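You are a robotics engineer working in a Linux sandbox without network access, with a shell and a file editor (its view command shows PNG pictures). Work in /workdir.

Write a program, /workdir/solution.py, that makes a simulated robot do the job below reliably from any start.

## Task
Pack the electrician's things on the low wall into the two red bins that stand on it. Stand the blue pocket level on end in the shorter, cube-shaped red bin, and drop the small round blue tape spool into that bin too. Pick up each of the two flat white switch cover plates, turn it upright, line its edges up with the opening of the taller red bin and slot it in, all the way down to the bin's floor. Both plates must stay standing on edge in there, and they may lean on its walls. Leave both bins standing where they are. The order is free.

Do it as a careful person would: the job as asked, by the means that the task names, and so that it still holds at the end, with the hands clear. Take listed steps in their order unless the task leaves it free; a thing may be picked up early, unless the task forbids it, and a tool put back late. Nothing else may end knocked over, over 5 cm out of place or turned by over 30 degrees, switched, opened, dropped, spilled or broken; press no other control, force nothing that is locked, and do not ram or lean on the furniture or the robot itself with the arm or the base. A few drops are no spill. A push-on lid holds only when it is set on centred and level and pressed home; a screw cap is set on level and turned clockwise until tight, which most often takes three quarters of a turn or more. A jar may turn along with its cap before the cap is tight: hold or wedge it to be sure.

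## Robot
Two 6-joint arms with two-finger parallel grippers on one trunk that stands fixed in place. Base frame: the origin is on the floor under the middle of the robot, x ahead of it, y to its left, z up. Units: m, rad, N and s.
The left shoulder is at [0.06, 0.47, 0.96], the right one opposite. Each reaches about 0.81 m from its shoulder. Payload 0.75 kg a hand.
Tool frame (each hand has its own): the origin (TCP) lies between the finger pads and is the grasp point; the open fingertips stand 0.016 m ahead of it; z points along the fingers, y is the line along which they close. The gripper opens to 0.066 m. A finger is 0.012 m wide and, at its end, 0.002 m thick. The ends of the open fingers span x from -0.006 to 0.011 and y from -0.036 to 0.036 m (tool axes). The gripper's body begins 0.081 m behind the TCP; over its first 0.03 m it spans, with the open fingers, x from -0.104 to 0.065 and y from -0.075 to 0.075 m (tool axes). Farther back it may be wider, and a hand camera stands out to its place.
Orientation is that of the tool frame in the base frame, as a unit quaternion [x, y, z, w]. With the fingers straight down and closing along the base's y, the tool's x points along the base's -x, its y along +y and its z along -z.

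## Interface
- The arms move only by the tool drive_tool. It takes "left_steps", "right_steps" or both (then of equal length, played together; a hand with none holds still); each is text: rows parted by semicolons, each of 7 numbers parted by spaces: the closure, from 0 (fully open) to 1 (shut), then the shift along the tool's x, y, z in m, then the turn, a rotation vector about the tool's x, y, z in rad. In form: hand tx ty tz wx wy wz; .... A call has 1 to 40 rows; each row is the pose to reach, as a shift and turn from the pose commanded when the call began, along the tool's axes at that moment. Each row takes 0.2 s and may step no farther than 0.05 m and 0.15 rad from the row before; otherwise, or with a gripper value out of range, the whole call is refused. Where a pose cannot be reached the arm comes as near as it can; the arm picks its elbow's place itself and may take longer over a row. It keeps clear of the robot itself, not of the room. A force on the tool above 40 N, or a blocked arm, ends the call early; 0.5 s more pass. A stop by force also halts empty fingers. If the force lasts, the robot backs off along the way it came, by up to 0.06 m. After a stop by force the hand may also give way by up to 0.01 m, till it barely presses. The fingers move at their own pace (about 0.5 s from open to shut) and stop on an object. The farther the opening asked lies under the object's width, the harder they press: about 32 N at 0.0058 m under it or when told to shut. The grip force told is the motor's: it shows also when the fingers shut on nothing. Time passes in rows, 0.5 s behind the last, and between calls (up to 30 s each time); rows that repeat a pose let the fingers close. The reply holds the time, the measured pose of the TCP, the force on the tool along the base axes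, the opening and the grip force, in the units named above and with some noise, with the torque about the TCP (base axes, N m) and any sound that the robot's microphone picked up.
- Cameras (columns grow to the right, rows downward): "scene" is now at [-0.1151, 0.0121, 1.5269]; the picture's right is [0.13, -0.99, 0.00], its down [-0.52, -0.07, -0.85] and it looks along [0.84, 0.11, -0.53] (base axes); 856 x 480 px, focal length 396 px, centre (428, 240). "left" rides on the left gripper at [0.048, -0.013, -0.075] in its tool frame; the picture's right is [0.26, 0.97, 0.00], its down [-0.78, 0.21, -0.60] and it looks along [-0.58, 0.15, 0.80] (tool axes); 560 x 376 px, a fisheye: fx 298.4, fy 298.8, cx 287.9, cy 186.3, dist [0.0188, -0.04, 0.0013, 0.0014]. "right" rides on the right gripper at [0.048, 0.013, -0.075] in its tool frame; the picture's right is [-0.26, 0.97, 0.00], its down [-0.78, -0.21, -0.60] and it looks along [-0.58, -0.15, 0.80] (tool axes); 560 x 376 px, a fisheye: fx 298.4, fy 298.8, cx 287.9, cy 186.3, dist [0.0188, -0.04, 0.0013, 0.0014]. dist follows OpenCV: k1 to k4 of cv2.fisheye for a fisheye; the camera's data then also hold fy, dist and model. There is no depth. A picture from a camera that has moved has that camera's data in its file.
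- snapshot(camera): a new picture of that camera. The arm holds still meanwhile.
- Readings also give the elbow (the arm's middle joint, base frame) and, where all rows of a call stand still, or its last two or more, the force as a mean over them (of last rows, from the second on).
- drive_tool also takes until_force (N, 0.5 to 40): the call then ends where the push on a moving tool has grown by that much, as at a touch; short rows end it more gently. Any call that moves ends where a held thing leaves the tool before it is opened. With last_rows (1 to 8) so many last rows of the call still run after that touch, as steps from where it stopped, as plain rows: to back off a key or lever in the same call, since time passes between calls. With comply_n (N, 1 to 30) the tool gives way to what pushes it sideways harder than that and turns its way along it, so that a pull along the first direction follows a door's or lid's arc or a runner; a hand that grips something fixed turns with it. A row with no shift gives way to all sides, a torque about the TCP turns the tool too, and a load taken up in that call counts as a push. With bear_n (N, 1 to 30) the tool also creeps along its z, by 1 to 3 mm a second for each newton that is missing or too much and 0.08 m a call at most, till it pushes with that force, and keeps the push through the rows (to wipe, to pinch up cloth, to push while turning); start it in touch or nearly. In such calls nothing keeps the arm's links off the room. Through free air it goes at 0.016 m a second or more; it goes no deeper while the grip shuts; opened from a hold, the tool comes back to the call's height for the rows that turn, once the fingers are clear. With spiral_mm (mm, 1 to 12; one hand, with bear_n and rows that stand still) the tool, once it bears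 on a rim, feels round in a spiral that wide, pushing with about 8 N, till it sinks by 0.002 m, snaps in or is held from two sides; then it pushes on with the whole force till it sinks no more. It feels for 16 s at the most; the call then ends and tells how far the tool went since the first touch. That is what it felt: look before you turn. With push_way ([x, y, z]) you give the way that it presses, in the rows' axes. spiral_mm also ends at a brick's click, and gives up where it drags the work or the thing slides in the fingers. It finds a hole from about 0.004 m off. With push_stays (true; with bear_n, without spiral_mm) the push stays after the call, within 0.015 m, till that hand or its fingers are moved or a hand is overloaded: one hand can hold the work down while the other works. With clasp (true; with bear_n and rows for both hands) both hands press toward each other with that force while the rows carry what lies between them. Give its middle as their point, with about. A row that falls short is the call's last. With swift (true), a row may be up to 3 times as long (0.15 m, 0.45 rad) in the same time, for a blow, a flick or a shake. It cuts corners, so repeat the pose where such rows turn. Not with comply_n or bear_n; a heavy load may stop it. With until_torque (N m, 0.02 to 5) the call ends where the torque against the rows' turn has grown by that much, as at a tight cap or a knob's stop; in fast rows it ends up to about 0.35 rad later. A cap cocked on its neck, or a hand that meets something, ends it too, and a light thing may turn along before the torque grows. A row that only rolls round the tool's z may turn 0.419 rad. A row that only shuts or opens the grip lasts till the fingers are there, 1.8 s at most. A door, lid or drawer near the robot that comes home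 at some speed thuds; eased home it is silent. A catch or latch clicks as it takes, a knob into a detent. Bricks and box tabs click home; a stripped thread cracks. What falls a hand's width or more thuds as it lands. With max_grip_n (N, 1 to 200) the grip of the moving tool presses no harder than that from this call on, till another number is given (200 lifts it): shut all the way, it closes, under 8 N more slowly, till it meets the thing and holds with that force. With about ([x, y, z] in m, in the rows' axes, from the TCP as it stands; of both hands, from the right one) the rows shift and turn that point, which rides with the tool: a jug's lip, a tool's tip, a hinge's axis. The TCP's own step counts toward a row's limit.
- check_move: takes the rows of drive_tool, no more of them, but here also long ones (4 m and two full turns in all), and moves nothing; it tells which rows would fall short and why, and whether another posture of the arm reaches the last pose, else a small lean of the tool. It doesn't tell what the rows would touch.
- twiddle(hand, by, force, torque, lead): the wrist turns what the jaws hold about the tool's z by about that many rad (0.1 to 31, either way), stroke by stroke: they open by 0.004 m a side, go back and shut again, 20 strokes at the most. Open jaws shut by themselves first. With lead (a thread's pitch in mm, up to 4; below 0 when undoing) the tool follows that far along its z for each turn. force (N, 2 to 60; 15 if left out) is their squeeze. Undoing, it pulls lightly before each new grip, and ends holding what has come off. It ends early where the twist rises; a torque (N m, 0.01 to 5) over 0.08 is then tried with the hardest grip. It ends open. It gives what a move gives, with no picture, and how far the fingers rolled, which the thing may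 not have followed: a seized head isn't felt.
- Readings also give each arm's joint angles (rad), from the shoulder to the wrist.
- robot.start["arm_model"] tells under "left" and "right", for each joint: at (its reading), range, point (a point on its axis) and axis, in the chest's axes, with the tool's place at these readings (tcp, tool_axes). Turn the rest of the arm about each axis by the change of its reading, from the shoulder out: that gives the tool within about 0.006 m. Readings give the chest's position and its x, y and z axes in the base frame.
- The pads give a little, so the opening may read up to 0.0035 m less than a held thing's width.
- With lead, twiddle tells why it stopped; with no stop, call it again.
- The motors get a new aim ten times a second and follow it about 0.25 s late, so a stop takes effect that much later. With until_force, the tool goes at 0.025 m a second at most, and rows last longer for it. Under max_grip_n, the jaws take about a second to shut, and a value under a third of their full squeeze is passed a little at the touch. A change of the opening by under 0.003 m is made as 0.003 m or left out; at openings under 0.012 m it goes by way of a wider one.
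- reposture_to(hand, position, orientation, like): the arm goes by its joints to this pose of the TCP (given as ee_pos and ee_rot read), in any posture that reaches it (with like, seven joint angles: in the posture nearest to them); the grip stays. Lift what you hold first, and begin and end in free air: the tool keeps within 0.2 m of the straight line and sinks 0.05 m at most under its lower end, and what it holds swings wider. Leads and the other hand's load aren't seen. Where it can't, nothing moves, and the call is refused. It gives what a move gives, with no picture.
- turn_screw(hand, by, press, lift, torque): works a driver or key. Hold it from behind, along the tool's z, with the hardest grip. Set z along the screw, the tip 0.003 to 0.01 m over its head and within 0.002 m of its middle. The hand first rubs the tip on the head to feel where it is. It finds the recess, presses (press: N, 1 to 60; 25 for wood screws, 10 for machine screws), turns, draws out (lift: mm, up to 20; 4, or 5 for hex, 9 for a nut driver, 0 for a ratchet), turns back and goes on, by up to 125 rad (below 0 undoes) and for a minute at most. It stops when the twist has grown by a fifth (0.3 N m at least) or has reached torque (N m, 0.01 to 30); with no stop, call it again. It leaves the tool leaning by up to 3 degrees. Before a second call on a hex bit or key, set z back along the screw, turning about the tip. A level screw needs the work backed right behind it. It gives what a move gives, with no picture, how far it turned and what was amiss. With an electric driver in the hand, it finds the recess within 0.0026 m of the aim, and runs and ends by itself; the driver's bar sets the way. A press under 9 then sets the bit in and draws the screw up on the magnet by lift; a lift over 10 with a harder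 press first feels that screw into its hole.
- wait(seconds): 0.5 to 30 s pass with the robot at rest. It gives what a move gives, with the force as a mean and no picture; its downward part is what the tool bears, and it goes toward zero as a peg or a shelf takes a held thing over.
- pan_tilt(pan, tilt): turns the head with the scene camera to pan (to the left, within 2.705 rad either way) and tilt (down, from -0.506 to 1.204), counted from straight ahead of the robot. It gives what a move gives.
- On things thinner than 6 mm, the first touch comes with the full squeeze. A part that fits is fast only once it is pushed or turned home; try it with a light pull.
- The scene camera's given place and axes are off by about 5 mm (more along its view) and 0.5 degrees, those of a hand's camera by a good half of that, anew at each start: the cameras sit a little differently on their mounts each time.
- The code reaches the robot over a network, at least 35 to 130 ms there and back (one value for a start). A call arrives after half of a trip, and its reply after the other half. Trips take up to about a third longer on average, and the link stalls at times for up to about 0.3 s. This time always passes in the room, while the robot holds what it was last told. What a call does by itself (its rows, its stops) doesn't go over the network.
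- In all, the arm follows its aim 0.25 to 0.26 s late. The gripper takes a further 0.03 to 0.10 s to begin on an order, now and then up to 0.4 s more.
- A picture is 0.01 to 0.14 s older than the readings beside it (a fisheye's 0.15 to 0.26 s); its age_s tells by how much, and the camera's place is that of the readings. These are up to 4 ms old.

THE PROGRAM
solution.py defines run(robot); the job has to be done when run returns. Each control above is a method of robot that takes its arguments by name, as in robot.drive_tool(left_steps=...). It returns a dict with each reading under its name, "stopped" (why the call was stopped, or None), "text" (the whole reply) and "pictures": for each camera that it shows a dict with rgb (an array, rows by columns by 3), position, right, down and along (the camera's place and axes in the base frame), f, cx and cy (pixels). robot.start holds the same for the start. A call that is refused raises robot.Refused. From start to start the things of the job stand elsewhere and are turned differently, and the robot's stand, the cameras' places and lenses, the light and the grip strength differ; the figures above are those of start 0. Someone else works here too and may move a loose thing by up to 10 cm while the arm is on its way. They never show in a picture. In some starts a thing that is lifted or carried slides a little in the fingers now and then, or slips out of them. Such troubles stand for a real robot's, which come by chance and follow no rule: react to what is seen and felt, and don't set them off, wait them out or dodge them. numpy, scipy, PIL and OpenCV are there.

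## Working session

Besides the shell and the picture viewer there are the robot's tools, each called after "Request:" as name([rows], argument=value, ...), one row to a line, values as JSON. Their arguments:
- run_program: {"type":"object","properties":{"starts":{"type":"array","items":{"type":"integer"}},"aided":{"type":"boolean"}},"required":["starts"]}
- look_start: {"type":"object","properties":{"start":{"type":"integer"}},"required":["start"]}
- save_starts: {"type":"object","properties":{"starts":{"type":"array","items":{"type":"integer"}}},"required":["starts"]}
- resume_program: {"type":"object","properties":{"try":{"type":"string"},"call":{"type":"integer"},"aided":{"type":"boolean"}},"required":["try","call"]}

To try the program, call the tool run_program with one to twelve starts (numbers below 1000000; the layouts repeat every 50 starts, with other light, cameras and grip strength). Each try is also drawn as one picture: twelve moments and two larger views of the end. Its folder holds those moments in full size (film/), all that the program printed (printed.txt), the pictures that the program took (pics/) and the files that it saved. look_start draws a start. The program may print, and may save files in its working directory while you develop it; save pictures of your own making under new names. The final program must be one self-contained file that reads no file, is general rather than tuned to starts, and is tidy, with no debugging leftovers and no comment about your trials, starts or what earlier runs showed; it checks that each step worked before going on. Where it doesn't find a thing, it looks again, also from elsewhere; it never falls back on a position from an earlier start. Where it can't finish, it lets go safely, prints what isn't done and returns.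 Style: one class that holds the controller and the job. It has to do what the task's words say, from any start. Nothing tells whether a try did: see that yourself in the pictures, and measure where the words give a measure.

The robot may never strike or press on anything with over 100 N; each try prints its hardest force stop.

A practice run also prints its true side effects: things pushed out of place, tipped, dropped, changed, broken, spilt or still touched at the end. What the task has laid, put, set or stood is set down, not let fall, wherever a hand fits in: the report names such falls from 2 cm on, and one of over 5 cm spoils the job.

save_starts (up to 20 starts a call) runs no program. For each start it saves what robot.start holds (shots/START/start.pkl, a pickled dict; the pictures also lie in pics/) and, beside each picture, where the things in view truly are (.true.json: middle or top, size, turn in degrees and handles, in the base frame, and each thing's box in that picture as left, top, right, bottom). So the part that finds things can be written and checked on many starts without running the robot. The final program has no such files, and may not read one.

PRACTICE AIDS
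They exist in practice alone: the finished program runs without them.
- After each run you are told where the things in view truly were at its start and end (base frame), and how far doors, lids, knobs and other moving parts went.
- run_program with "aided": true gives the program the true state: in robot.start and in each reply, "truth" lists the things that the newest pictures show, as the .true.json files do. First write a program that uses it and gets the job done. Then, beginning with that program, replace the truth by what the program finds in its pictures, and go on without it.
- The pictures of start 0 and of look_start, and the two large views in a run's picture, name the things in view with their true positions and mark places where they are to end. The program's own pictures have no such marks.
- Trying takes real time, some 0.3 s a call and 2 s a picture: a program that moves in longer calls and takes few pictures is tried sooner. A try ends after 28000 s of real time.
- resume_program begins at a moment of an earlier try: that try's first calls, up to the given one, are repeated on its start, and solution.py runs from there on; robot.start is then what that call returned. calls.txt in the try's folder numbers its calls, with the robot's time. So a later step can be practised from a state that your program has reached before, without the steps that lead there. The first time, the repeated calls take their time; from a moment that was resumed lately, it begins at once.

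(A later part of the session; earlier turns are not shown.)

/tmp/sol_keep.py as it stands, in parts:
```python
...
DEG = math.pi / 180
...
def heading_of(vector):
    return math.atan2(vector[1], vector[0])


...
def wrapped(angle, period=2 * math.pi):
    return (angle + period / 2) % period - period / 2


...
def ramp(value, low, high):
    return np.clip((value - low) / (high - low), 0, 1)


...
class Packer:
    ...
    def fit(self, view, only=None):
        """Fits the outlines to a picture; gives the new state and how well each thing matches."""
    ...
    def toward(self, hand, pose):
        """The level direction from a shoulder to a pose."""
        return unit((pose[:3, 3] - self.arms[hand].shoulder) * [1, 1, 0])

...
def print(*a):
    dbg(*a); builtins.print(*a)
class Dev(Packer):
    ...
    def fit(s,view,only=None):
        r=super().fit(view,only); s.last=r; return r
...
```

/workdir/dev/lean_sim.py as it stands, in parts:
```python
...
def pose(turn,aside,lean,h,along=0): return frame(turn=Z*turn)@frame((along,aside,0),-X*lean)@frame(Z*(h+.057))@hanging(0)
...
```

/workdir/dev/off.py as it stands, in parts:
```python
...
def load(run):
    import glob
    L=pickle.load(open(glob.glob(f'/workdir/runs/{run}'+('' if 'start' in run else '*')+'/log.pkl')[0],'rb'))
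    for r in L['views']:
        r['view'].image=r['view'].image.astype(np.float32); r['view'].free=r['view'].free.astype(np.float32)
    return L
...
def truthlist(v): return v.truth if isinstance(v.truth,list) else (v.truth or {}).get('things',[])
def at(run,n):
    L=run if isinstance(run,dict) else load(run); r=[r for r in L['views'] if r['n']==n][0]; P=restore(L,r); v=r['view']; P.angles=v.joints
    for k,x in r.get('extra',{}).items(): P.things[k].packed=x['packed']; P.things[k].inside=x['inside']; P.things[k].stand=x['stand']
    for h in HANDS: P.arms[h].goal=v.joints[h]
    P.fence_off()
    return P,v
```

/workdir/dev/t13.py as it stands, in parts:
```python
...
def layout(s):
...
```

```bash
cd /workdir/dev; cat t20.py; python3 t20.py 023_start28 166 193 right; cat > t37.py <<'E'
exec(open('off.py').read())
# tall bin truth over views
for run in sys.argv[1:]:
    L=load(run); last=None
    for r in L['views']:
        for k in truthlist(r['view']):
            if k['name']=='tall parts bin' and 'centre' in k:
                c=np.round(k['centre'],3)
                if last is None or np.abs(c-last).max()>.0015: print(run,'v',r['n'],r['view'].camera,c*1e3,k.get('yaw')); last=c
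E
python3 t37.py 023_start28 023_start18 023_start25 023_start16
```

```text
exec(open('/workdir/dev/off.py').read())
np.set_printoptions(precision=3,suppress=True,linewidth=200)
L=load(sys.argv[1]); a,b=int(sys.argv[2]),int(sys.argv[3]); h=sys.argv[4] if len(sys.argv)>4 else 'right'
for e in L['log']:
    if a<=e['n']<=b:
        r=e['reply']; R=Rotation.from_quat(r[h+'_ee_rot']).as_matrix()
        print(e['n'],e['control'],r['time_s'],np.array(r[h+'_ee_pos']),'z',R[:,2],'y',R[:,1],'F',r[h+'_contact_force'],'gap',r[h+'_finger_gap'],'q',np.delete(r[h+'_joint angles'],2),'goal',e['goal'][h],r.get('stopped'))
        if e['control']=='drive_tool': print('      ',str(e['args'])[:400])
166 wait 180.0 [ 0.591 -0.021  1.129] z [ 0.883  0.254 -0.396] y [ 0.19  -0.963 -0.194] F [-19.8, -23.8, -10.3] gap 0.0045 q [ 0.843  0.7    0.681 -0.742  0.813 -2.124] goal [ 0.842  0.704  0.675 -0.742  0.814 -2.118] None
168 wait 181.2 [ 0.591 -0.021  1.129] z [ 0.883  0.254 -0.396] y [ 0.19  -0.963 -0.194] F [-17.1, -21.9, -8.5] gap 0.0045 q [ 0.843  0.7    0.679 -0.742  0.813 -2.124] goal [ 0.842  0.704  0.675 -0.742  0.814 -2.118] None
170 drive_tool 182.5 [ 0.59  -0.019  1.129] z [ 0.883  0.263 -0.39 ] y [ 0.205 -0.961 -0.183] F [23.8, 28.3, 8.0] gap 0.0045 q [ 0.846  0.695  0.695 -0.749  0.798 -2.128] goal [ 0.843  0.698  0.687 -0.747  0.8   -2.126] None
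       {'right_steps': '1.00000 0.02204 -0.00272 -0.01663 0.02646 0.03563 0.00117; 1.00000 0.02204 -0.00272 -0.01663 0.02646 0.03563 0.00117'}
171 drive_tool 183.8 [ 0.592 -0.014  1.106] z [ 0.877  0.252 -0.409] y [ 0.193 -0.964 -0.18 ] F [-6.2, -7.5, 2.2] gap 0.0045 q [ 0.848  0.721  0.709 -0.763  0.787 -2.094] goal [ 0.846  0.728  0.707 -0.761  0.789 -2.103] None
       {'right_steps': '1.00000 -0.03348 0.00186 0.02088 -0.01940 -0.04234 -0.01463; 1.00000 -0.04146 0.00215 0.02514 -0.02293 -0.05072 -0.01844; 1.00000 -0.04944 0.00244 0.02939 -0.02646 -0.05908 -0.02226; 1.00000 -0.04944 0.00244 0.02939 -0.02646 -0.05908 -0.02226'}
172 drive_tool 184.8 [ 0.593 -0.013  1.106] z [ 0.877  0.255 -0.407] y [ 0.204 -0.965 -0.167] F [-19.9, -22.4, -4.8] gap 0.0045 q [ 0.848  0.726  0.703 -0.763  0.787 -2.112] goal [ 0.846  0.728  0.707 -0.761  0.789 -2.103] None
       {'right_steps': '1.00000 -0.00277 0.00005 0.00190 -0.00129 -0.00385 -0.01498; 1.00000 -0.00277 0.00005 0.00190 -0.00129 -0.00385 -0.01498'}
173 drive_tool 185.9 [ 0.593 -0.013  1.106] z [ 0.878  0.257 -0.404] y [ 0.203 -0.964 -0.172] F [3.7, 4.8, 8.5] gap 0.0045 q [ 0.848  0.726  0.707 -0.768  0.782 -2.103] goal [ 0.846  0.728  0.707 -0.761  0.789 -2.103] None
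       {'right_steps': '1.00000 -0.00240 0.00104 0.00140 -0.00323 -0.00488 0.01218; 1.00000 -0.00240 0.00104 0.00140 -0.00323 -0.00488 0.01218'}
174 wait 186.9 [ 0.594 -0.014  1.105] z [ 0.877  0.257 -0.405] y [ 0.203 -0.964 -0.172] F [2.3, 3.2, 7.1] gap 0.0045 q [ 0.846  0.726  0.707 -0.768  0.782 -2.103] goal [ 0.846  0.728  0.707 -0.761  0.789 -2.103] None
176 drive_tool 188.4 [ 0.597 -0.008  1.076] z [ 0.855  0.24  -0.46 ] y [ 0.193 -0.97  -0.146] F [-22.1, -25.4, -8.2] gap 0.0045 q [ 0.846  0.791  0.648 -0.716  0.824 -2.155] goal [ 0.847  0.786  0.648 -0.727  0.821 -2.144] None
       {'right_steps': '1.00000 -0.00339 -0.00052 0.00287 -0.00537 -0.01226 -0.00693; 1.00000 -0.00936 -0.00095 0.00728 -0.00975 -0.02467 -0.01299; 1.00000 -0.01534 -0.00139 0.01170 -0.01410 -0.03708 -0.01908; 1.00000 -0.01534 -0.00139 0.01170 -0.01410 -0.03708 -0.01908'}
177 drive_tool 189.4 [ 0.597 -0.009  1.083] z [ 0.862  0.237 -0.449] y [ 0.186 -0.97  -0.155] F [-3.3, -6.6, -8.6] gap 0.0045 q [ 0.848  0.791  0.632 -0.723  0.831 -2.147] goal [ 0.847  0.786  0.648 -0.727  0.821 -2.144] None
       {'right_steps': '1.00000 0.02808 -0.00038 -0.01933 0.01440 0.04334 0.02973; 1.00000 0.02808 -0.00038 -0.01933 0.01440 0.04334 0.02973'}
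178 drive_tool 190.8 [ 0.599 -0.005  1.056] z [ 0.847  0.229 -0.48 ] y [ 0.189 -0.973 -0.131] F [-17.4, -22.4, -4.5] gap 0.0045 q [ 0.848  0.82   0.644 -0.721  0.827 -2.149] goal [ 0.849  0.83   0.619 -0.714  0.836 -2.159] None
       {'right_steps': '1.00000 -0.03292 0.00150 0.02111 -0.01831 -0.04758 -0.03205; 1.00000 -0.03906 0.00145 0.02500 -0.02213 -0.05703 -0.03675; 1.00000 -0.04520 0.00140 0.02889 -0.02593 -0.06647 -0.04146; 1.00000 -0.04520 0.00140 0.02889 -0.02593 -0.06647 -0.04146'}
179 drive_tool 191.7 [ 0.599 -0.005  1.058] z [ 0.848  0.228 -0.478] y [ 0.188 -0.974 -0.13 ] F [-19.1, -24.2, -6.5] gap 0.0045 q [ 0.848  0.827  0.627 -0.717  0.836 -2.157] goal [ 0.849  0.83   0.619 -0.714  0.836 -2.159] None
       {'right_steps': '1.00000 0.00279 -0.00087 -0.00068 0.00126 0.00329 0.00227; 1.00000 0.00279 -0.00087 -0.00068 0.00126 0.00329 0.00227'}
180 wait 192.8 [ 0.599 -0.005  1.058] z [ 0.849  0.225 -0.478] y [ 0.186 -0.974 -0.129] F [-18.9, -23.0, -5.2] gap 0.0045 q [ 0.848  0.829  0.627 -0.717  0.836 -2.157] goal [ 0.849  0.83   0.619 -0.714  0.836 -2.159] None
182 drive_tool 194.3 [ 0.6   -0.002  1.043] z [ 0.84   0.222 -0.494] y [ 0.179 -0.975 -0.134] F [-3.7, -5.1, 4.0] gap 0.0045 q [ 0.85   0.855  0.616 -0.712  0.838 -2.143] goal [ 0.851  0.864  0.611 -0.709  0.837 -2.157] None
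       {'right_steps': '1.00000 -0.00598 -0.00018 0.00397 -0.00252 -0.00808 0.00734; 1.00000 -0.01197 -0.00036 0.00793 -0.00502 -0.01616 0.00466; 1.00000 -0.01795 -0.00054 0.01189 -0.00750 -0.02423 0.00197; 1.00000 -0.01795 -0.00054 0.01189 -0.00750 -0.02423 0.00197'}
183 drive_tool 195.2 [ 0.601 -0.001  1.034] z [ 0.835  0.221 -0.504] y [ 0.185 -0.975 -0.122] F [-22.3, -26.7, -5.6] gap 0.0045 q [ 0.85   0.871  0.609 -0.705  0.838 -2.159] goal [ 0.851  0.864  0.611 -0.709  0.837 -2.157] None
       {'right_steps': '1.00000 -0.00336 -0.00009 0.00236 -0.00083 -0.00504 -0.01617; 1.00000 -0.00336 -0.00009 0.00236 -0.00083 -0.00504 -0.01617'}
184 drive_tool 196.2 [ 0.601 -0.001  1.038] z [ 0.84   0.216 -0.497] y [ 0.18  -0.976 -0.119] F [-1.2, -1.8, -6.2] gap 0.0045 q [ 0.852  0.873  0.6   -0.712  0.845 -2.155] goal [ 0.851  0.864  0.611 -0.709  0.837 -2.157] None
       {'right_steps': '1.00000 0.02817 -0.00059 -0.01994 0.01484 0.04142 0.01852; 1.00000 0.02817 -0.00059 -0.01994 0.01484 0.04142 0.01852'}
185 drive_tool 197.6 [0.602 0.003 1.016] z [ 0.836  0.22  -0.502] y [ 0.184 -0.976 -0.12 ] F [-3.5, -5.5, 3.2] gap 0.0045 q [ 0.853  0.885  0.646 -0.744  0.803 -2.107] goal [ 0.853  0.879  0.646 -0.735  0.81  -2.117] None
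       {'right_steps': '1.00000 -0.03580 0.00183 0.02274 -0.01610 -0.04154 -0.01766; 1.00000 -0.04184 0.00201 0.02616 -0.01768 -0.04463 -0.01879; 1.00000 -0.04787 0.00218 0.02957 -0.01926 -0.04771 -0.01994; 1.00000 -0.04787 0.00218 0.02957 -0.01926 -0.04771 -0.01994'}
186 drive_tool 199.3 [0.602 0.003 1.015] z [ 0.839  0.216 -0.5  ] y [ 0.18  -0.976 -0.12 ] F [7.9, 7.6, 0.9] gap 0.0134 q [ 0.853  0.885  0.651 -0.752  0.799 -2.098] goal [ 0.853  0.879  0.646 -0.735  0.81  -2.117] None
       {'right_steps': '0.80303 0.00000 0.00000 0.00000 0.00000 0.00000 0.00000; 0.80303 0.00000 0.00000 0.00000 0.00000 0.00000 0.00000; 0.80303 0.00000 0.00000 0.00000 0.00000 0.00000 0.00000'}
187 drive_tool 201.5 [ 0.575 -0.024  1.077] z [ 0.905  0.263 -0.336] y [ 0.196 -0.955 -0.221] F [17.6, 21.8, 1.3] gap 0.0134 q [ 0.867  0.6    1.072 -1.117  0.618 -1.656] goal [ 0.869  0.585  1.094 -1.13   0.615 -1.643] None
       {'right_steps': '0.80303 0.03732 -0.00277 -0.02472 0.03313 0.08138 0.04361; 0.80303 0.04835 -0.00377 -0.03107 0.04878 0.12765 0.06529; 0.80303 0.05936 -0.00477 -0.03743 0.06450 0.17388 0.08686; 0.80303 0.07037 -0.00576 -0.04378 0.08027 0.22007 0.10834; 0.80303 0.06699 0.00067 -0.05490 0.07836 0.21827 0.10862; 0.80303 0.06363 0.00708 -0.06608 0.07668 0.21659 0.10870; 0.80303 0.06029 0.01347 -0.0773
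188 drive_tool 203.1 [ 0.575 -0.023  1.077] z [ 0.905  0.263 -0.336] y [ 0.196 -0.955 -0.221] F [10.9, 13.6, -2.1] gap 0.0659 q [ 0.869  0.599  1.072 -1.119  0.618 -1.655] goal [ 0.869  0.585  1.094 -1.13   0.615 -1.643] None
       {'right_steps': '0.00000 0.00000 0.00000 0.00000 0.00000 -0.00000 0.00000; 0.00000 0.00000 0.00000 0.00000 0.00000 -0.00000 0.00000; 0.00000 0.00000 0.00000 0.00000 0.00000 -0.00000 0.00000'}
189 reposture_to 204.4 [ 0.571 -0.024  1.18 ] z [ 0.902  0.278 -0.329] y [ 0.214 -0.952 -0.217] F [-18.3, -24.0, -12.3] gap 0.0659 q [ 0.869  0.614  0.705 -0.782  0.813 -2.105] goal [ 0.869  0.622  0.693 -0.783  0.817 -2.102] None
190 reposture_to 206.8 [ 0.568 -0.032  1.115] z [ 0.672  0.41  -0.616] y [-0.578  0.811 -0.091] F [-20.5, -18.5, -11.5] gap 0.0659 q [ 0.761  0.628  0.707 -0.209  0.922  0.145] goal [ 0.76   0.631  0.699 -0.208  0.918  0.143] None
191 reposture_to 209.2 [ 0.545 -0.024  1.098] z [ 0.357  0.657 -0.664] y [ 0.931 -0.307  0.197] F [-3.9, -2.6, 2.9] gap 0.0659 q [0.651 0.641 0.709 0.368 1.025 2.388] goal [0.651 0.641 0.704 0.367 1.019 2.387] None
192 wait 210.2 [ 0.545 -0.023  1.098] z [ 0.357  0.658 -0.663] y [ 0.931 -0.309  0.194] F [5.1, 4.3, 7.1] gap 0.0659 q [0.651 0.642 0.709 0.37  1.023 2.389] goal [0.651 0.641 0.704 0.367 1.019 2.387] None
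023_start28 v 6 left [586.  27. 939.] -80.0
023_start28 v 43 right [595.  27. 939.] -78.0
023_start28 v 44 right [598.  28. 939.] -82.0
023_start18 v 1 left [ 559. -105.  939.] 168.0
023_start18 v 37 right [ 561. -106.  939.] 169.0
023_start18 v 58 right [ 563. -106.  939.] 168.0
023_start18 v 59 right [ 565. -110.  939.] 168.0
023_start25 v 1 left [ 573. -192.  939.] -145.0
023_start16 v 1 left [ 569. -126.  939.] 19.0
```

```bash
cd /workdir/dev; cat > t38.py <<'E'
exec(open('t13.py').read().split("if __name__")[0])
for s in range(30):
    try: P=layout(s)
    except Exception as e: print(s,'-',e); continue
    f=lambda t:'(%.0f,%.0f)'%tuple(t.pose[:2,3]*1e3) if t.pose is not None else '-'
    print(s,'cube',f(P.cube),'level',f(P.level),'spool',f(P.spool),'tall',f(P.tall),'D %.3f'%np.linalg.norm((P.tall.pose[:3,3]-P.arms['right'].shoulder)[:2]),'rel %.0f'%(wrapped(heading_of(P.tall.pose[:3,0])-heading_of(P.toward('right',P.tall.pose)),math.pi)/DEG),'plates',f(P.plates[0]),f(P.plates[1]))
a=P.arms['right']; print(a.upper,a.fore,a.palm,a.crook,a.low,a.high)
E
python3 t38.py
```

```text
0 cube (570,420) level (590,247) spool (554,-22) tall (572,-140) D 0.609 rel 72 plates (565,-328) (560,-447)
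1 cube (570,420) level (556,208) spool (590,-67) tall (573,-187) D 0.586 rel 85 plates (557,-317) (560,-447)
2 cube (570,420) level (589,236) spool (569,48) tall (561,-180) D 0.579 rel -55 plates (550,-330) (560,-447)
3 cube (568,413) level (576,231) spool (541,19) tall (556,-91) D 0.624 rel -15 plates (591,-273) (560,-416)
4 cube (570,420) level (590,138) spool (598,-91) tall (570,-250) D 0.555 rel 67 plates (550,-380) (560,-497)
5 cube (570,420) level (570,271) spool (562,87) tall (571,-123) D 0.618 rel 82 plates (576,-325) (560,-447)
6 cube (570,420) level (580,259) spool (552,81) tall (570,-140) D 0.607 rel -33 plates (562,-302) (560,-447)
7 cube (570,420) level (557,135) spool (547,-23) tall (552,-171) D 0.576 rel 67 plates (550,-330) (560,-447)
8 cube (558,443) level (575,280) spool (599,97) tall (561,-69) D 0.642 rel -58 plates (568,-215) (560,-397)
9 cube (570,420) level (589,232) spool (545,-28) tall (572,-144) D 0.607 rel -51 plates (559,-284) (568,-424)
10 cube (570,420) level (586,260) spool (550,95) tall (579,-154) D 0.608 rel 55 plates (559,-317) (560,-447)
11 cube (570,420) level (575,204) spool (577,33) tall (580,-70) D 0.656 rel 40 plates (550,-330) (560,-447)
12 cube (570,420) level (573,269) spool (583,106) tall (569,-69) D 0.648 rel 85 plates (550,-330) (560,-447)
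13 cube (570,420) level (582,254) spool (561,2) tall (575,-171) D 0.596 rel -52 plates (550,-330) (560,-447)
14 cube (574,444) level (590,243) spool (567,96) tall (569,-55) D 0.657 rel 82 plates (563,-204) (560,-447)
15 cube (570,420) level (572,197) spool (596,27) tall (589,-130) D 0.629 rel 57 plates (557,-323) (560,-447)
16 cube (570,420) level (562,230) spool (594,-19) tall (569,-126) D 0.614 rel -15 plates (557,-326) (560,-447)
17 cube (570,420) level (576,192) spool (546,-70) tall (586,-189) D 0.596 rel -29 plates (557,-310) (560,-447)
18 cube (570,420) level (545,228) spool (540,78) tall (559,-105) D 0.618 rel -48 plates (569,-315) (560,-447)
19 cube (570,420) level (529,223) spool (535,-34) tall (559,-169) D 0.583 rel -55 plates (550,-330) (560,-447)
20 cube (570,420) level (556,284) spool (567,56) tall (563,-102) D 0.623 rel 66 plates (545,-298) (560,-447)
21 cube (570,420) level (566,233) spool (539,53) tall (563,-175) D 0.583 rel 13 plates (550,-330) (560,-447)
22 cube (570,420) level (555,202) spool (574,37) tall (566,-138) D 0.605 rel 76 plates (555,-291) (560,-447)
23 cube (570,420) level (575,262) spool (560,-38) tall (554,-196) D 0.565 rel 49 plates (550,-330) (560,-447)
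24 cube (570,420) level (588,228) spool (592,50) tall (562,-181) D 0.579 rel 1 plates (558,-317) (560,-447)
25 cube (570,420) level (560,247) spool (539,116) tall (573,-192) D 0.583 rel 7 plates (550,-330) (560,-447)
26 cube (558,366) level (567,225) spool (548,81) tall (577,-85) D 0.645 rel -65 plates (574,-280) (560,-447)
27 cube (570,456) level (535,306) spool (599,137) tall (579,-7) D 0.696 rel 10 plates (550,-230) (560,-347)
28 cube (570,536) level (568,386) spool (583,144) tall (586,27) D 0.724 rel 57 plates (578,-133) (571,-344)
29 cube (570,423) level (568,273) spool (581,120) tall (564,-14) D 0.680 rel -88 plates (550,-280) (560,-397)
0.30582797452162547 0.30000031666649957 0.1997208301605018 0.19606404307289094 [-3.03 -1.8   0.05 -3.03 -1.81 -3.03] [3.03 1.2  3.09 3.03 2.18 3.03]
```

```bash
cd /workdir/dev; cat sheet.py; grep -v "^   c" ../runs/023_start20/debug.txt | cut -c1-220 | tail -42
```

```text
import sys,glob,os
from PIL import Image, ImageDraw
def sheet(files,cols=3,scale=1.0,out='/tmp/a.png'):
    ims=[Image.open(f).convert('RGB') for f in files]
    w=int(max(i.width for i in ims)*scale); h=int(max(i.height for i in ims)*scale)
    W=Image.new('RGB',(w*cols,h*((len(ims)+cols-1)//cols)))
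    for k,(i,f) in enumerate(zip(ims,files)):
        i=i.resize((int(i.width*scale),int(i.height*scale)),Image.LANCZOS); ImageDraw.Draw(i).text((3,3),os.path.basename(f),fill=(255,255,0))
        W.paste(i,(w*(k%cols),h*(k//cols)))
    W.save(out)
if __name__=='__main__':
    sheet(sys.argv[3:],int(sys.argv[1]),float(sys.argv[2]))
 v94 c379 left sur 3 wall 0.99/41; cube 0.90/134 (9,4,1,-0°); leve 0.73/49 (15,3,-0,25°);
 v95 c383 left sur 4 cube 0.89/81 (10,4,1,-0°); leve 0.45/40 (14,3,-0,25°);
 v96 c386 left sur 4 tall 0.93/69 (11,-0,1,1°);
 v97 c391 right sur 2 wall 0.88/13; tall 0.93/42 (11,0,1,1°);
 v98 c395 right sur 1 tall 0.96/55 (11,0,1,1°);
 v99 c398 right sur 4 tall 0.86/109 (11,1,1,1°);
Setback: the first plate isn't found
 v100 c403 scene sur 1 wall 0.98/44; tall 0.83/65; cube 0.94/47 (10,4,1,-0°); leve 0.56/24 (14,2,-0,25°);
 v101 c406 scene sur 6 wall 0.97/42; tall 0.81/64; cube 0.86/48 (9,4,1,-0°); leve 0.43/25 (14,2,-0,25°);
 v102 c409 scene sur 6 wall 0.95/42; tall 0.57/63; cube 0.92/46 (9,3,1,-0°); leve 0.63/24 (14,2,-0,25°);
 v103 c412 scene sur 2 wall 0.97/44; tall 0.83/64; cube 0.89/47 (9,3,1,-0°); leve 0.55/25 (14,2,-0,25°);
 v104 c416 left sur 3 wall 0.99/37; cube 0.91/135 (9,3,1,-0°); leve 0.84/52 (14,2,-0,25°);
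 v105 c420 left sur 3 cube 0.88/81 (9,3,1,-0°); leve 0.45/40 (13,2,-0,25°);
 v106 c423 left sur 1 tall 0.94/69 (11,-0,1,0°); cube 0.65/4 (9,3,1,-0°);
 v107 c428 right sur 0 tall 0.95/44 (11,-0,1,0°); firs 0.12/69 (-52,-428,-47,71°);
Setback: no way found to slot the first plate in
 v108 c432 scene sur 1 wall 0.99/44; tall 0.83/64; cube 0.92/47 (9,3,1,-0°); leve 0.53/25 (13,1,-0,25°);
 v109 c435 scene sur 5 wall 0.98/42; tall 0.78/64; cube 0.87/48 (9,4,1,-0°); leve 0.42/26 (13,1,-0,25°);
 v110 c438 scene sur 6 wall 0.95/42; tall 0.64/63; cube 0.92/46 (9,3,1,-0°); leve 0.66/24 (13,1,-0,25°);
 v111 c441 scene sur 1 wall 0.98/44; tall 0.85/64; cube 0.89/47 (9,3,1,-0°); leve 0.58/24 (13,2,-0,25°);
 v112 c445 left sur 2 wall 0.99/39; cube 0.89/136 (9,3,1,-0°); leve 0.79/55 (13,2,-0,25°);
 v113 c449 left sur 2 cube 0.87/81 (9,3,1,-0°); leve 0.43/41 (13,2,-0,25°);
 v114 c452 left sur 1 tall 0.94/68 (11,-1,1,1°); cube 0.57/4 (9,2,1,-0°);
 v115 c457 right sur 0 wall 0.99/30;
 v116 c460 right sur 0 tall 0.96/51 (11,-1,1,1°);
 v117 c463 right sur 2 tall 0.91/109 (11,-1,1,0°);
Setback: the first plate isn't found
 v118 c468 scene sur 1 wall 0.99/44; tall 0.84/64; cube 0.94/47 (9,3,1,-0°); leve 0.52/25 (13,1,-0,25°);
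 v119 c471 scene sur 4 wall 0.98/42; tall 0.80/64; cube 0.87/48 (9,3,1,-0°); leve 0.42/26 (13,1,-0,25°);
 v120 c474 scene sur 5 wall 0.95/42; tall 0.70/63; cube 0.94/46 (9,3,1,-0°); leve 0.66/24 (13,1,-0,25°);
 v121 c477 scene sur 1 wall 0.98/44; tall 0.82/64; cube 0.89/47 (9,3,1,-0°); leve 0.58/24 (13,1,-0,25°);
 v122 c481 left sur 2 wall 0.99/39; cube 0.90/135 (8,2,1,-0°); leve 0.82/55 (13,2,-0,25°);
 v123 c485 left sur 2 cube 0.85/82 (9,2,1,-0°); leve 0.42/41 (13,2,-0,25°);
 v124 c488 left sur 0 tall 0.94/69 (11,-1,1,0°); cube 0.74/4 (9,2,1,-0°);
 v125 c493 right sur 0 wall 0.99/28;
 v126 c496 right sur 0 tall 0.95/51 (11,-1,1,1°);
 v127 c499 right sur 2 tall 0.92/107 (11,-1,1,0°);
Setback: the first plate isn't found
 v128 c504 scene sur 1 wall 0.99/44; tall 0.86/64; cube 0.93/47 (9,3,1,-0°); leve 0.50/25 (13,0,-0,25°);
Not done: the first plate isn't packed.
calls 504 pictures 128 real 501 s sim 565.3
offsets [-1.3  0.1 -0.2  2.9 -1.7 -0.7 -2.5  1.3 -2.6  4.4  1.7 -1.2]
```

```bash
cd /workdir/dev; grep -v "^   c" ../runs/023_start20/debug.txt | grep -n -E "PLAN tall|RECONS|Setback|TRUTH.*switch|ROUTE|release|v(6[0-9]|7[0-9]) " | cut -c1-200 | sed -n 1,60p; grep -E -A3 "PLAN tall" ../runs/023_start16/debug.txt | cut -c1-150
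```

```text
10:   ROUTE [(564, 286, 916), (572, 286, 994), (580, 286, 1025), (587, 310, 1047), (595, 338, 1062), (603, 366, 1073), (610, 393, 1079), (618, 421, 1070)]
13:   RECONSIDER v12 level 0.83/0.58/96 True moved 6 mm 0°
16:   release left at [0.6043 0.4193 0.9981] err [-0.2 -2.6  5.7] 0.5° F [1.0, -1.1, 8.1] gap 0.0311
26:   ROUTE [(578, 56, 913), (580, 93, 1041), (581, 273, 1076), (583, 454, 1074), (584, 454, 1002)]
29:   release left at [0.5871 0.4493 0.9771] err [-0.9  0.2  0.7] 0.3° F [-6.0, 0.1, 2.4] gap 0.0403
67:  PLAN tall bin 0.5s ('cl 0.0028', array([0.45, 0.43, 1.02, 0.76, 1.23, 1.56]), (array([0.   , 0.002, 0.113]), 0.03, 16))
68:   ROUTE [(550, -301, 909), (548, -270, 1001), (546, -239, 1037), (543, -207, 1061), (541, -176, 1078), (539, -145, 1088), (537, -113, 1082)]
72:   RECONSIDER v52 tall bin 0.75/0.38/27 True moved 4 mm 0°
74:   release right at [ 0.553  -0.095   1.0151] err [ 1.6 -0.9  1.7] 0.7° F [6.4, 2.0, 7.2] gap 0.0042
76:   TRUTH v53 [('switch c', (0.546, -0.112, 0.931), 12.0), ('tall par', (0.563, -0.103, 0.939), -78.0)]
86: v60 c243 right sur 3 firs 0.93/92 (8,1,-0,-0°);
87: v61 c247 right sur 1 tall 0.92/36 (7,3,1,0°); firs 0.98/108 (8,2,-0,0°);
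89: v62 c252 right sur 1 firs 0.99/112 (8,2,-0,0°);
90: v63 c255 right sur 1 firs 0.98/103 (8,2,-0,0°);
91: v64 c258 right sur 3 firs 0.97/102 (8,1,-0,0°);
92: v65 c262 right sur 0 firs 0.99/108 (8,1,-0,-0°);
94: v66 c265 right sur 0 firs 0.98/115 (8,1,-0,-0°);
95: v67 c268 right sur 0 firs 0.99/107 (8,1,-0,-0°);
96: v68 c271 right sur 2 firs 0.96/106 (8,1,-0,-0°);
97: v69 c275 right sur 0 firs 0.97/109 (8,2,-0,-0°);
99: v70 c280 right sur 2 wall 0.97/4;
100: v71 c282 scene sur 3 wall 0.98/32; tall 0.81/65 (9,3,1,-0°); cube 0.92/47 (10,5,1,-0°); leve 0.89/27 (13,6,-0,69°); firs 0.73/17 (8,1,-0,-0°);
101: v72 c285 scene sur 1 wall 0.92/34; tall 0.84/65 (10,3,1,-0°); cube 0.93/47 (10,5,1,0°); leve 0.93/26 (13,6,-0,70°); firs 0.77/18 (9,0,-0,-0°);
102: v73 c288 scene sur 0 wall 0.95/33; tall 0.84/65 (10,3,1,0°); cube 0.93/47 (10,5,1,0°); leve 0.93/26 (13,6,-0,71°); firs 0.80/17 (9,-0,-0,-0°);
103: v74 c292 scene sur 0 wall 0.98/32; tall 0.85/65 (10,3,1,0°); cube 0.93/47 (10,5,1,0°); leve 0.93/26 (13,6,-0,71°); firs 0.85/18 (9,1,-0,-0°);
104:  PLAN tall bin 0.5s ('cl 0.0041', array([0.43, 0.35, 1.2 , 0.88, 1.1 , 1.35]), (array([ 0.   , -0.01 ,  0.113]), 0.016, 24))
105:   ROUTE [(550, -437, 909), (548, -437, 1001), (547, -421, 1037), (546, -345, 1062), (544, -269, 1079), (543, -192, 1089), (542, -116, 1083)]
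106:   RECONSIDER v75 first plate 0.57/0.31/17 False moved 0 mm 0°
107: v75 c300 right sur 1 wall 0.89/14; firs 0.31/17 (24,-52,-10,-62°);
108:   RECONSIDER v76 first plate 0.08/0.07/16 False moved 0 mm 0°
109: v76 c302 scene sur 0 wall 0.98/42; tall 0.03/55 (-4,-19,1,-7°); cube 0.93/47 (10,5,1,0°); leve 0.93/26 (13,6,-0,73°); firs 0.07/16 (24,-52,-10,-62°);
110: v77 c306 right sur 1 wall 0.98/13; firs 0.32/14 (23,-54,-10,-64°);
111:   RECONSIDER v78 tall bin 0.00/0.00/21 False moved 0 mm 0°
112:Setback: the tall bin isn't where it was
113: v79 c317 scene sur 0 wall 0.98/42; tall 0.93/51 (11,2,1,-1°); cube 0.92/47 (10,5,1,0°); leve 0.94/26 (13,6,-1,73°); firs 0.07/15 (39,-63,-36,-77°);
114:  PLAN tall bin 0.2s ('cl 0.0017', array([0.47, 0.55, 0.83, 0.73, 1.33, 1.52]), (array([ 0.   , -0.016,  0.279]), 0.038, 8))
115:   ROUTE [(542, -117, 1083), (543, -112, 1077), (543, -108, 1075), (544, -103, 1073), (545, -99, 1072)]
116:   RECONSIDER v80 first plate 0.44/0.18/15 False moved 0 mm 0°
120:   RECONSIDER v83 tall bin 0.00/0.00/22 False moved 0 mm 0°
121:Setback: the tall bin isn't where it was
123:  PLAN tall bin 0.2s None
124:Setback: the right hand finds no way to reach the tall bin
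126:  PLAN tall bin 0.4s None
127:Setback: the right hand finds no way to reach the tall bin
129:  PLAN tall bin 0.2s None
130:Setback: the right hand finds no way to reach the tall bin
133:   ROUTE [(545, -100, 1073), (485, -100, 1103), (544, -438, 1074), (544, -438, 914)]
134:   RECONSIDER v88 first plate 0.44/0.19/14 False moved 0 mm 0°
136:   release right at [ 0.4945 -0.4521  0.8741] err [ 0.  -0.2  0.1] 0.2° F [-7.4, -4.6, 7.8] gap 0.0042
139:Setback: no way found to slot the first plate in
150:Setback: the first plate isn't found
159:Setback: no way found to slot the first plate in
170:Setback: the first plate isn't found
181:Setback: the first plate isn't found
  PLAN tall bin 1.2s ('cl 0.0043', array([ 0.76,  0.37,  1.  , -0.39,  1.01, -2.74]), (array([0.   , 0.   , 0.087]), 0.016, 16))
   ROUTE [(540, -329, 910), (542, -294, 1002), (544, -259, 1039), (546, -224, 1063), (548, -189, 1080), (550, -154, 1091), (552, -119, 1085)]
 v33 c150 right sur 13 tall 0.91/20 (1,-1,1,0°); cube 0.57/63 (1,-1,0,-0°); leve 0.71/18 (2,-0,-0,50°); seco 0.99/22 (0,-0,1,-1°);
 v34 c152 scene sur 1 wall 0.99/39; tall 0.91/45 (1,-1,1,0°); cube 0.90/41 (1,-1,0,-0°); leve 0.76/22 (2,-0,-0,52°); firs 0.93/23 (0,-3,-0,-0°); seco 
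--
  PLAN tall bin 0.5s ('cl 0.0032', array([ 0.6 ,  0.45,  0.83, -0.11,  1.16, -2.93]), (array([ 0.   , -0.002, -0.087]), 0.016, 8))
   ROUTE [(538, -434, 912), (542, -402, 986), (545, -371, 1016), (549, -339, 1038), (552, -307, 1054), (555, -276, 1068), (559, -244, 1078), (562, -21
 v55 c243 right sur 10 tall 0.77/22 (0,-0,1,-0°); cube 0.50/62 (0,-1,0,-0°); leve 0.80/23 (1,1,-0,54°); firs 0.99/24 (0,-0,1,-8°);
 v56 c245 scene sur 2 wall 0.99/40; tall 0.88/49 (1,-1,1,-0°); cube 0.87/41 (0,-1,0,-0°); leve 0.77/22 (1,1,-0,54°); firs 0.96/26 (-1,-1,0,-3°);
```

```bash
cd /workdir/dev; R=../runs/023_start20; python3 sheet.py 3 0.62 $R/v74_scene.jpg $R/v75_right.jpg $R/v76_scene.jpg ../runs/023_start16/v32_scene.jpg ../runs/023_start16/v33_right.jpg ../runs/023_start16/v34_scene.jpg
```

```text
(no output)
```

View /tmp/a.png

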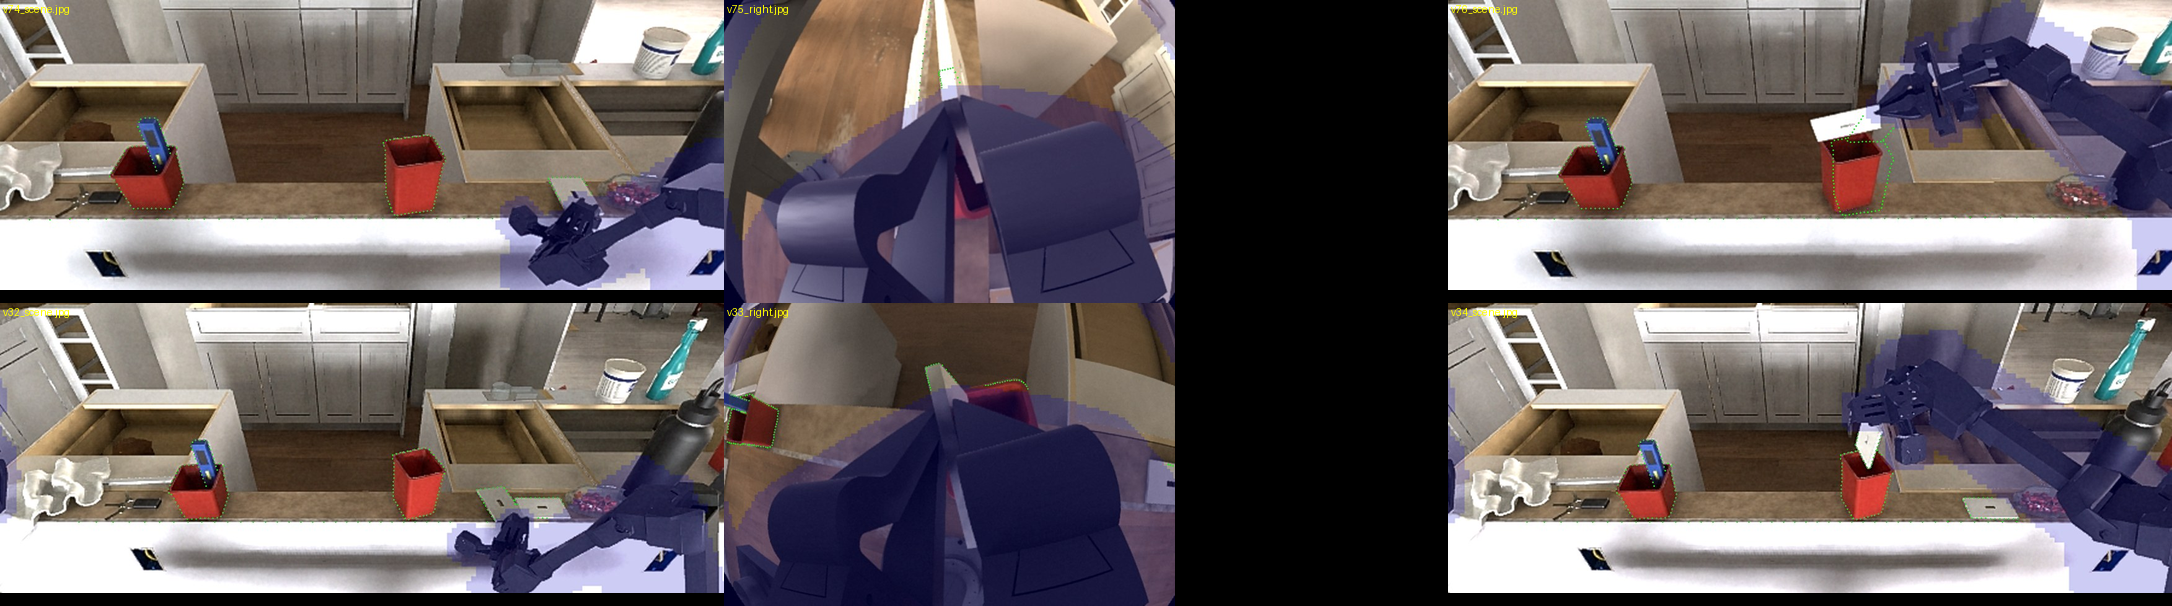

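```bash
cd /workdir/dev; cat > t39.py <<'E'
exec(open('off.py').read())
import glob
old=likeness
def mk(lo,hi):
    def new(colour,rgb):
        if colour!='red': return old(colour,rgb)
        r,g,b=np.moveaxis(rgb,-1,0); total=rgb.sum(-1)+20
        return ramp(np.minimum(r-2*g+b,r-g)/total,lo,hi)
    return new
vs={'old':old,'a':mk(.07,.17),'b':mk(.10,.22)}
rows=[]
for run in sys.argv[1:]:
    L=load(run)
    for r in L['views'][:70]:
        if r['things']['tall bin'][0] is None: continue
        out={}
        for k,f in vs.items():
            likeness=f; P,v=at(L,r['n']); res=P.fit(v); out[k]=res
        for n in('tall bin','cube bin'):
            if n in out['old'].report and out['old'].report[n].shown>12:
                rows.append((run,r['n'],v.camera,n,[out[k].report[n].worst for k in vs],[out[k].surprise for k in vs]))
    a=np.array([x[4] for x in rows if x[0]==run]); print(run,len(a),'mean worst',a.mean(0),'<.45',(a<.45).sum(0),flush=True)
for x in rows:
    if max(x[4])-min(x[4])>.3: print(x[:4],np.array(x[4]),np.array(x[5]).round())
E
(OMP_NUM_THREADS=1 python3 t39.py 023_start17 023_start15 023_start16 023_start18 023_start19 023_start21 > /tmp/o1 2>&1 &  OMP_NUM_THREADS=1 python3 t39.py 023_start22 023_start23 023_start25 023_start27 022_start10 022_start5 > /tmp/o2 2>&1; wait); cat /tmp/o1 /tmp/o2 | cut -c1-150 | head -70
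```

```text
023_start17 75 mean worst [0.73 0.74 0.75] <.45 [16 16 16]
023_start15 51 mean worst [0.82 0.88 0.87] <.45 [3 2 2]
023_start16 65 mean worst [0.86 0.87 0.87] <.45 [0 2 1]
023_start18 51 mean worst [0.78 0.83 0.82] <.45 [1 0 1]
023_start19 51 mean worst [0.86 0.88 0.88] <.45 [0 0 0]
023_start21 48 mean worst [0.86 0.89 0.89] <.45 [0 0 0]
('023_start15', 18, 'left', 'tall bin') [0.32 0.51 0.86] [ 7. 18. 13.]
('023_start16', 17, 'left', 'tall bin') [0.79 0.41 0.66] [2. 1. 1.]
('023_start18', 37, 'right', 'tall bin') [0.48 0.83 0.73] [12. 17. 17.]
('023_start18', 59, 'right', 'tall bin') [0.05 0.5  0.39] [ 1. 29. 29.]
023_start22 54 mean worst [0.86 0.89 0.89] <.45 [2 0 1]
023_start23 58 mean worst [0.89 0.91 0.91] <.45 [0 0 0]
023_start25 65 mean worst [0.79 0.85 0.83] <.45 [1 1 1]
023_start27 45 mean worst [0.79 0.82 0.81] <.45 [1 0 0]
022_start10 49 mean worst [0.77 0.88 0.85] <.45 [1 0 1]
022_start5 59 mean worst [0.89 0.91 0.91] <.45 [0 0 0]
('023_start22', 60, 'right', 'cube bin') [0.42 0.58 0.75] [25. 29. 42.]
('023_start25', 21, 'left', 'cube bin') [0.5  0.87 0.86] [12. 19. 19.]
('023_start27', 15, 'left', 'cube bin') [0.59 0.92 0.77] [1. 1. 1.]
('023_start27', 27, 'left', 'cube bin') [0.54 0.95 0.95] [7. 7. 7.]
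```

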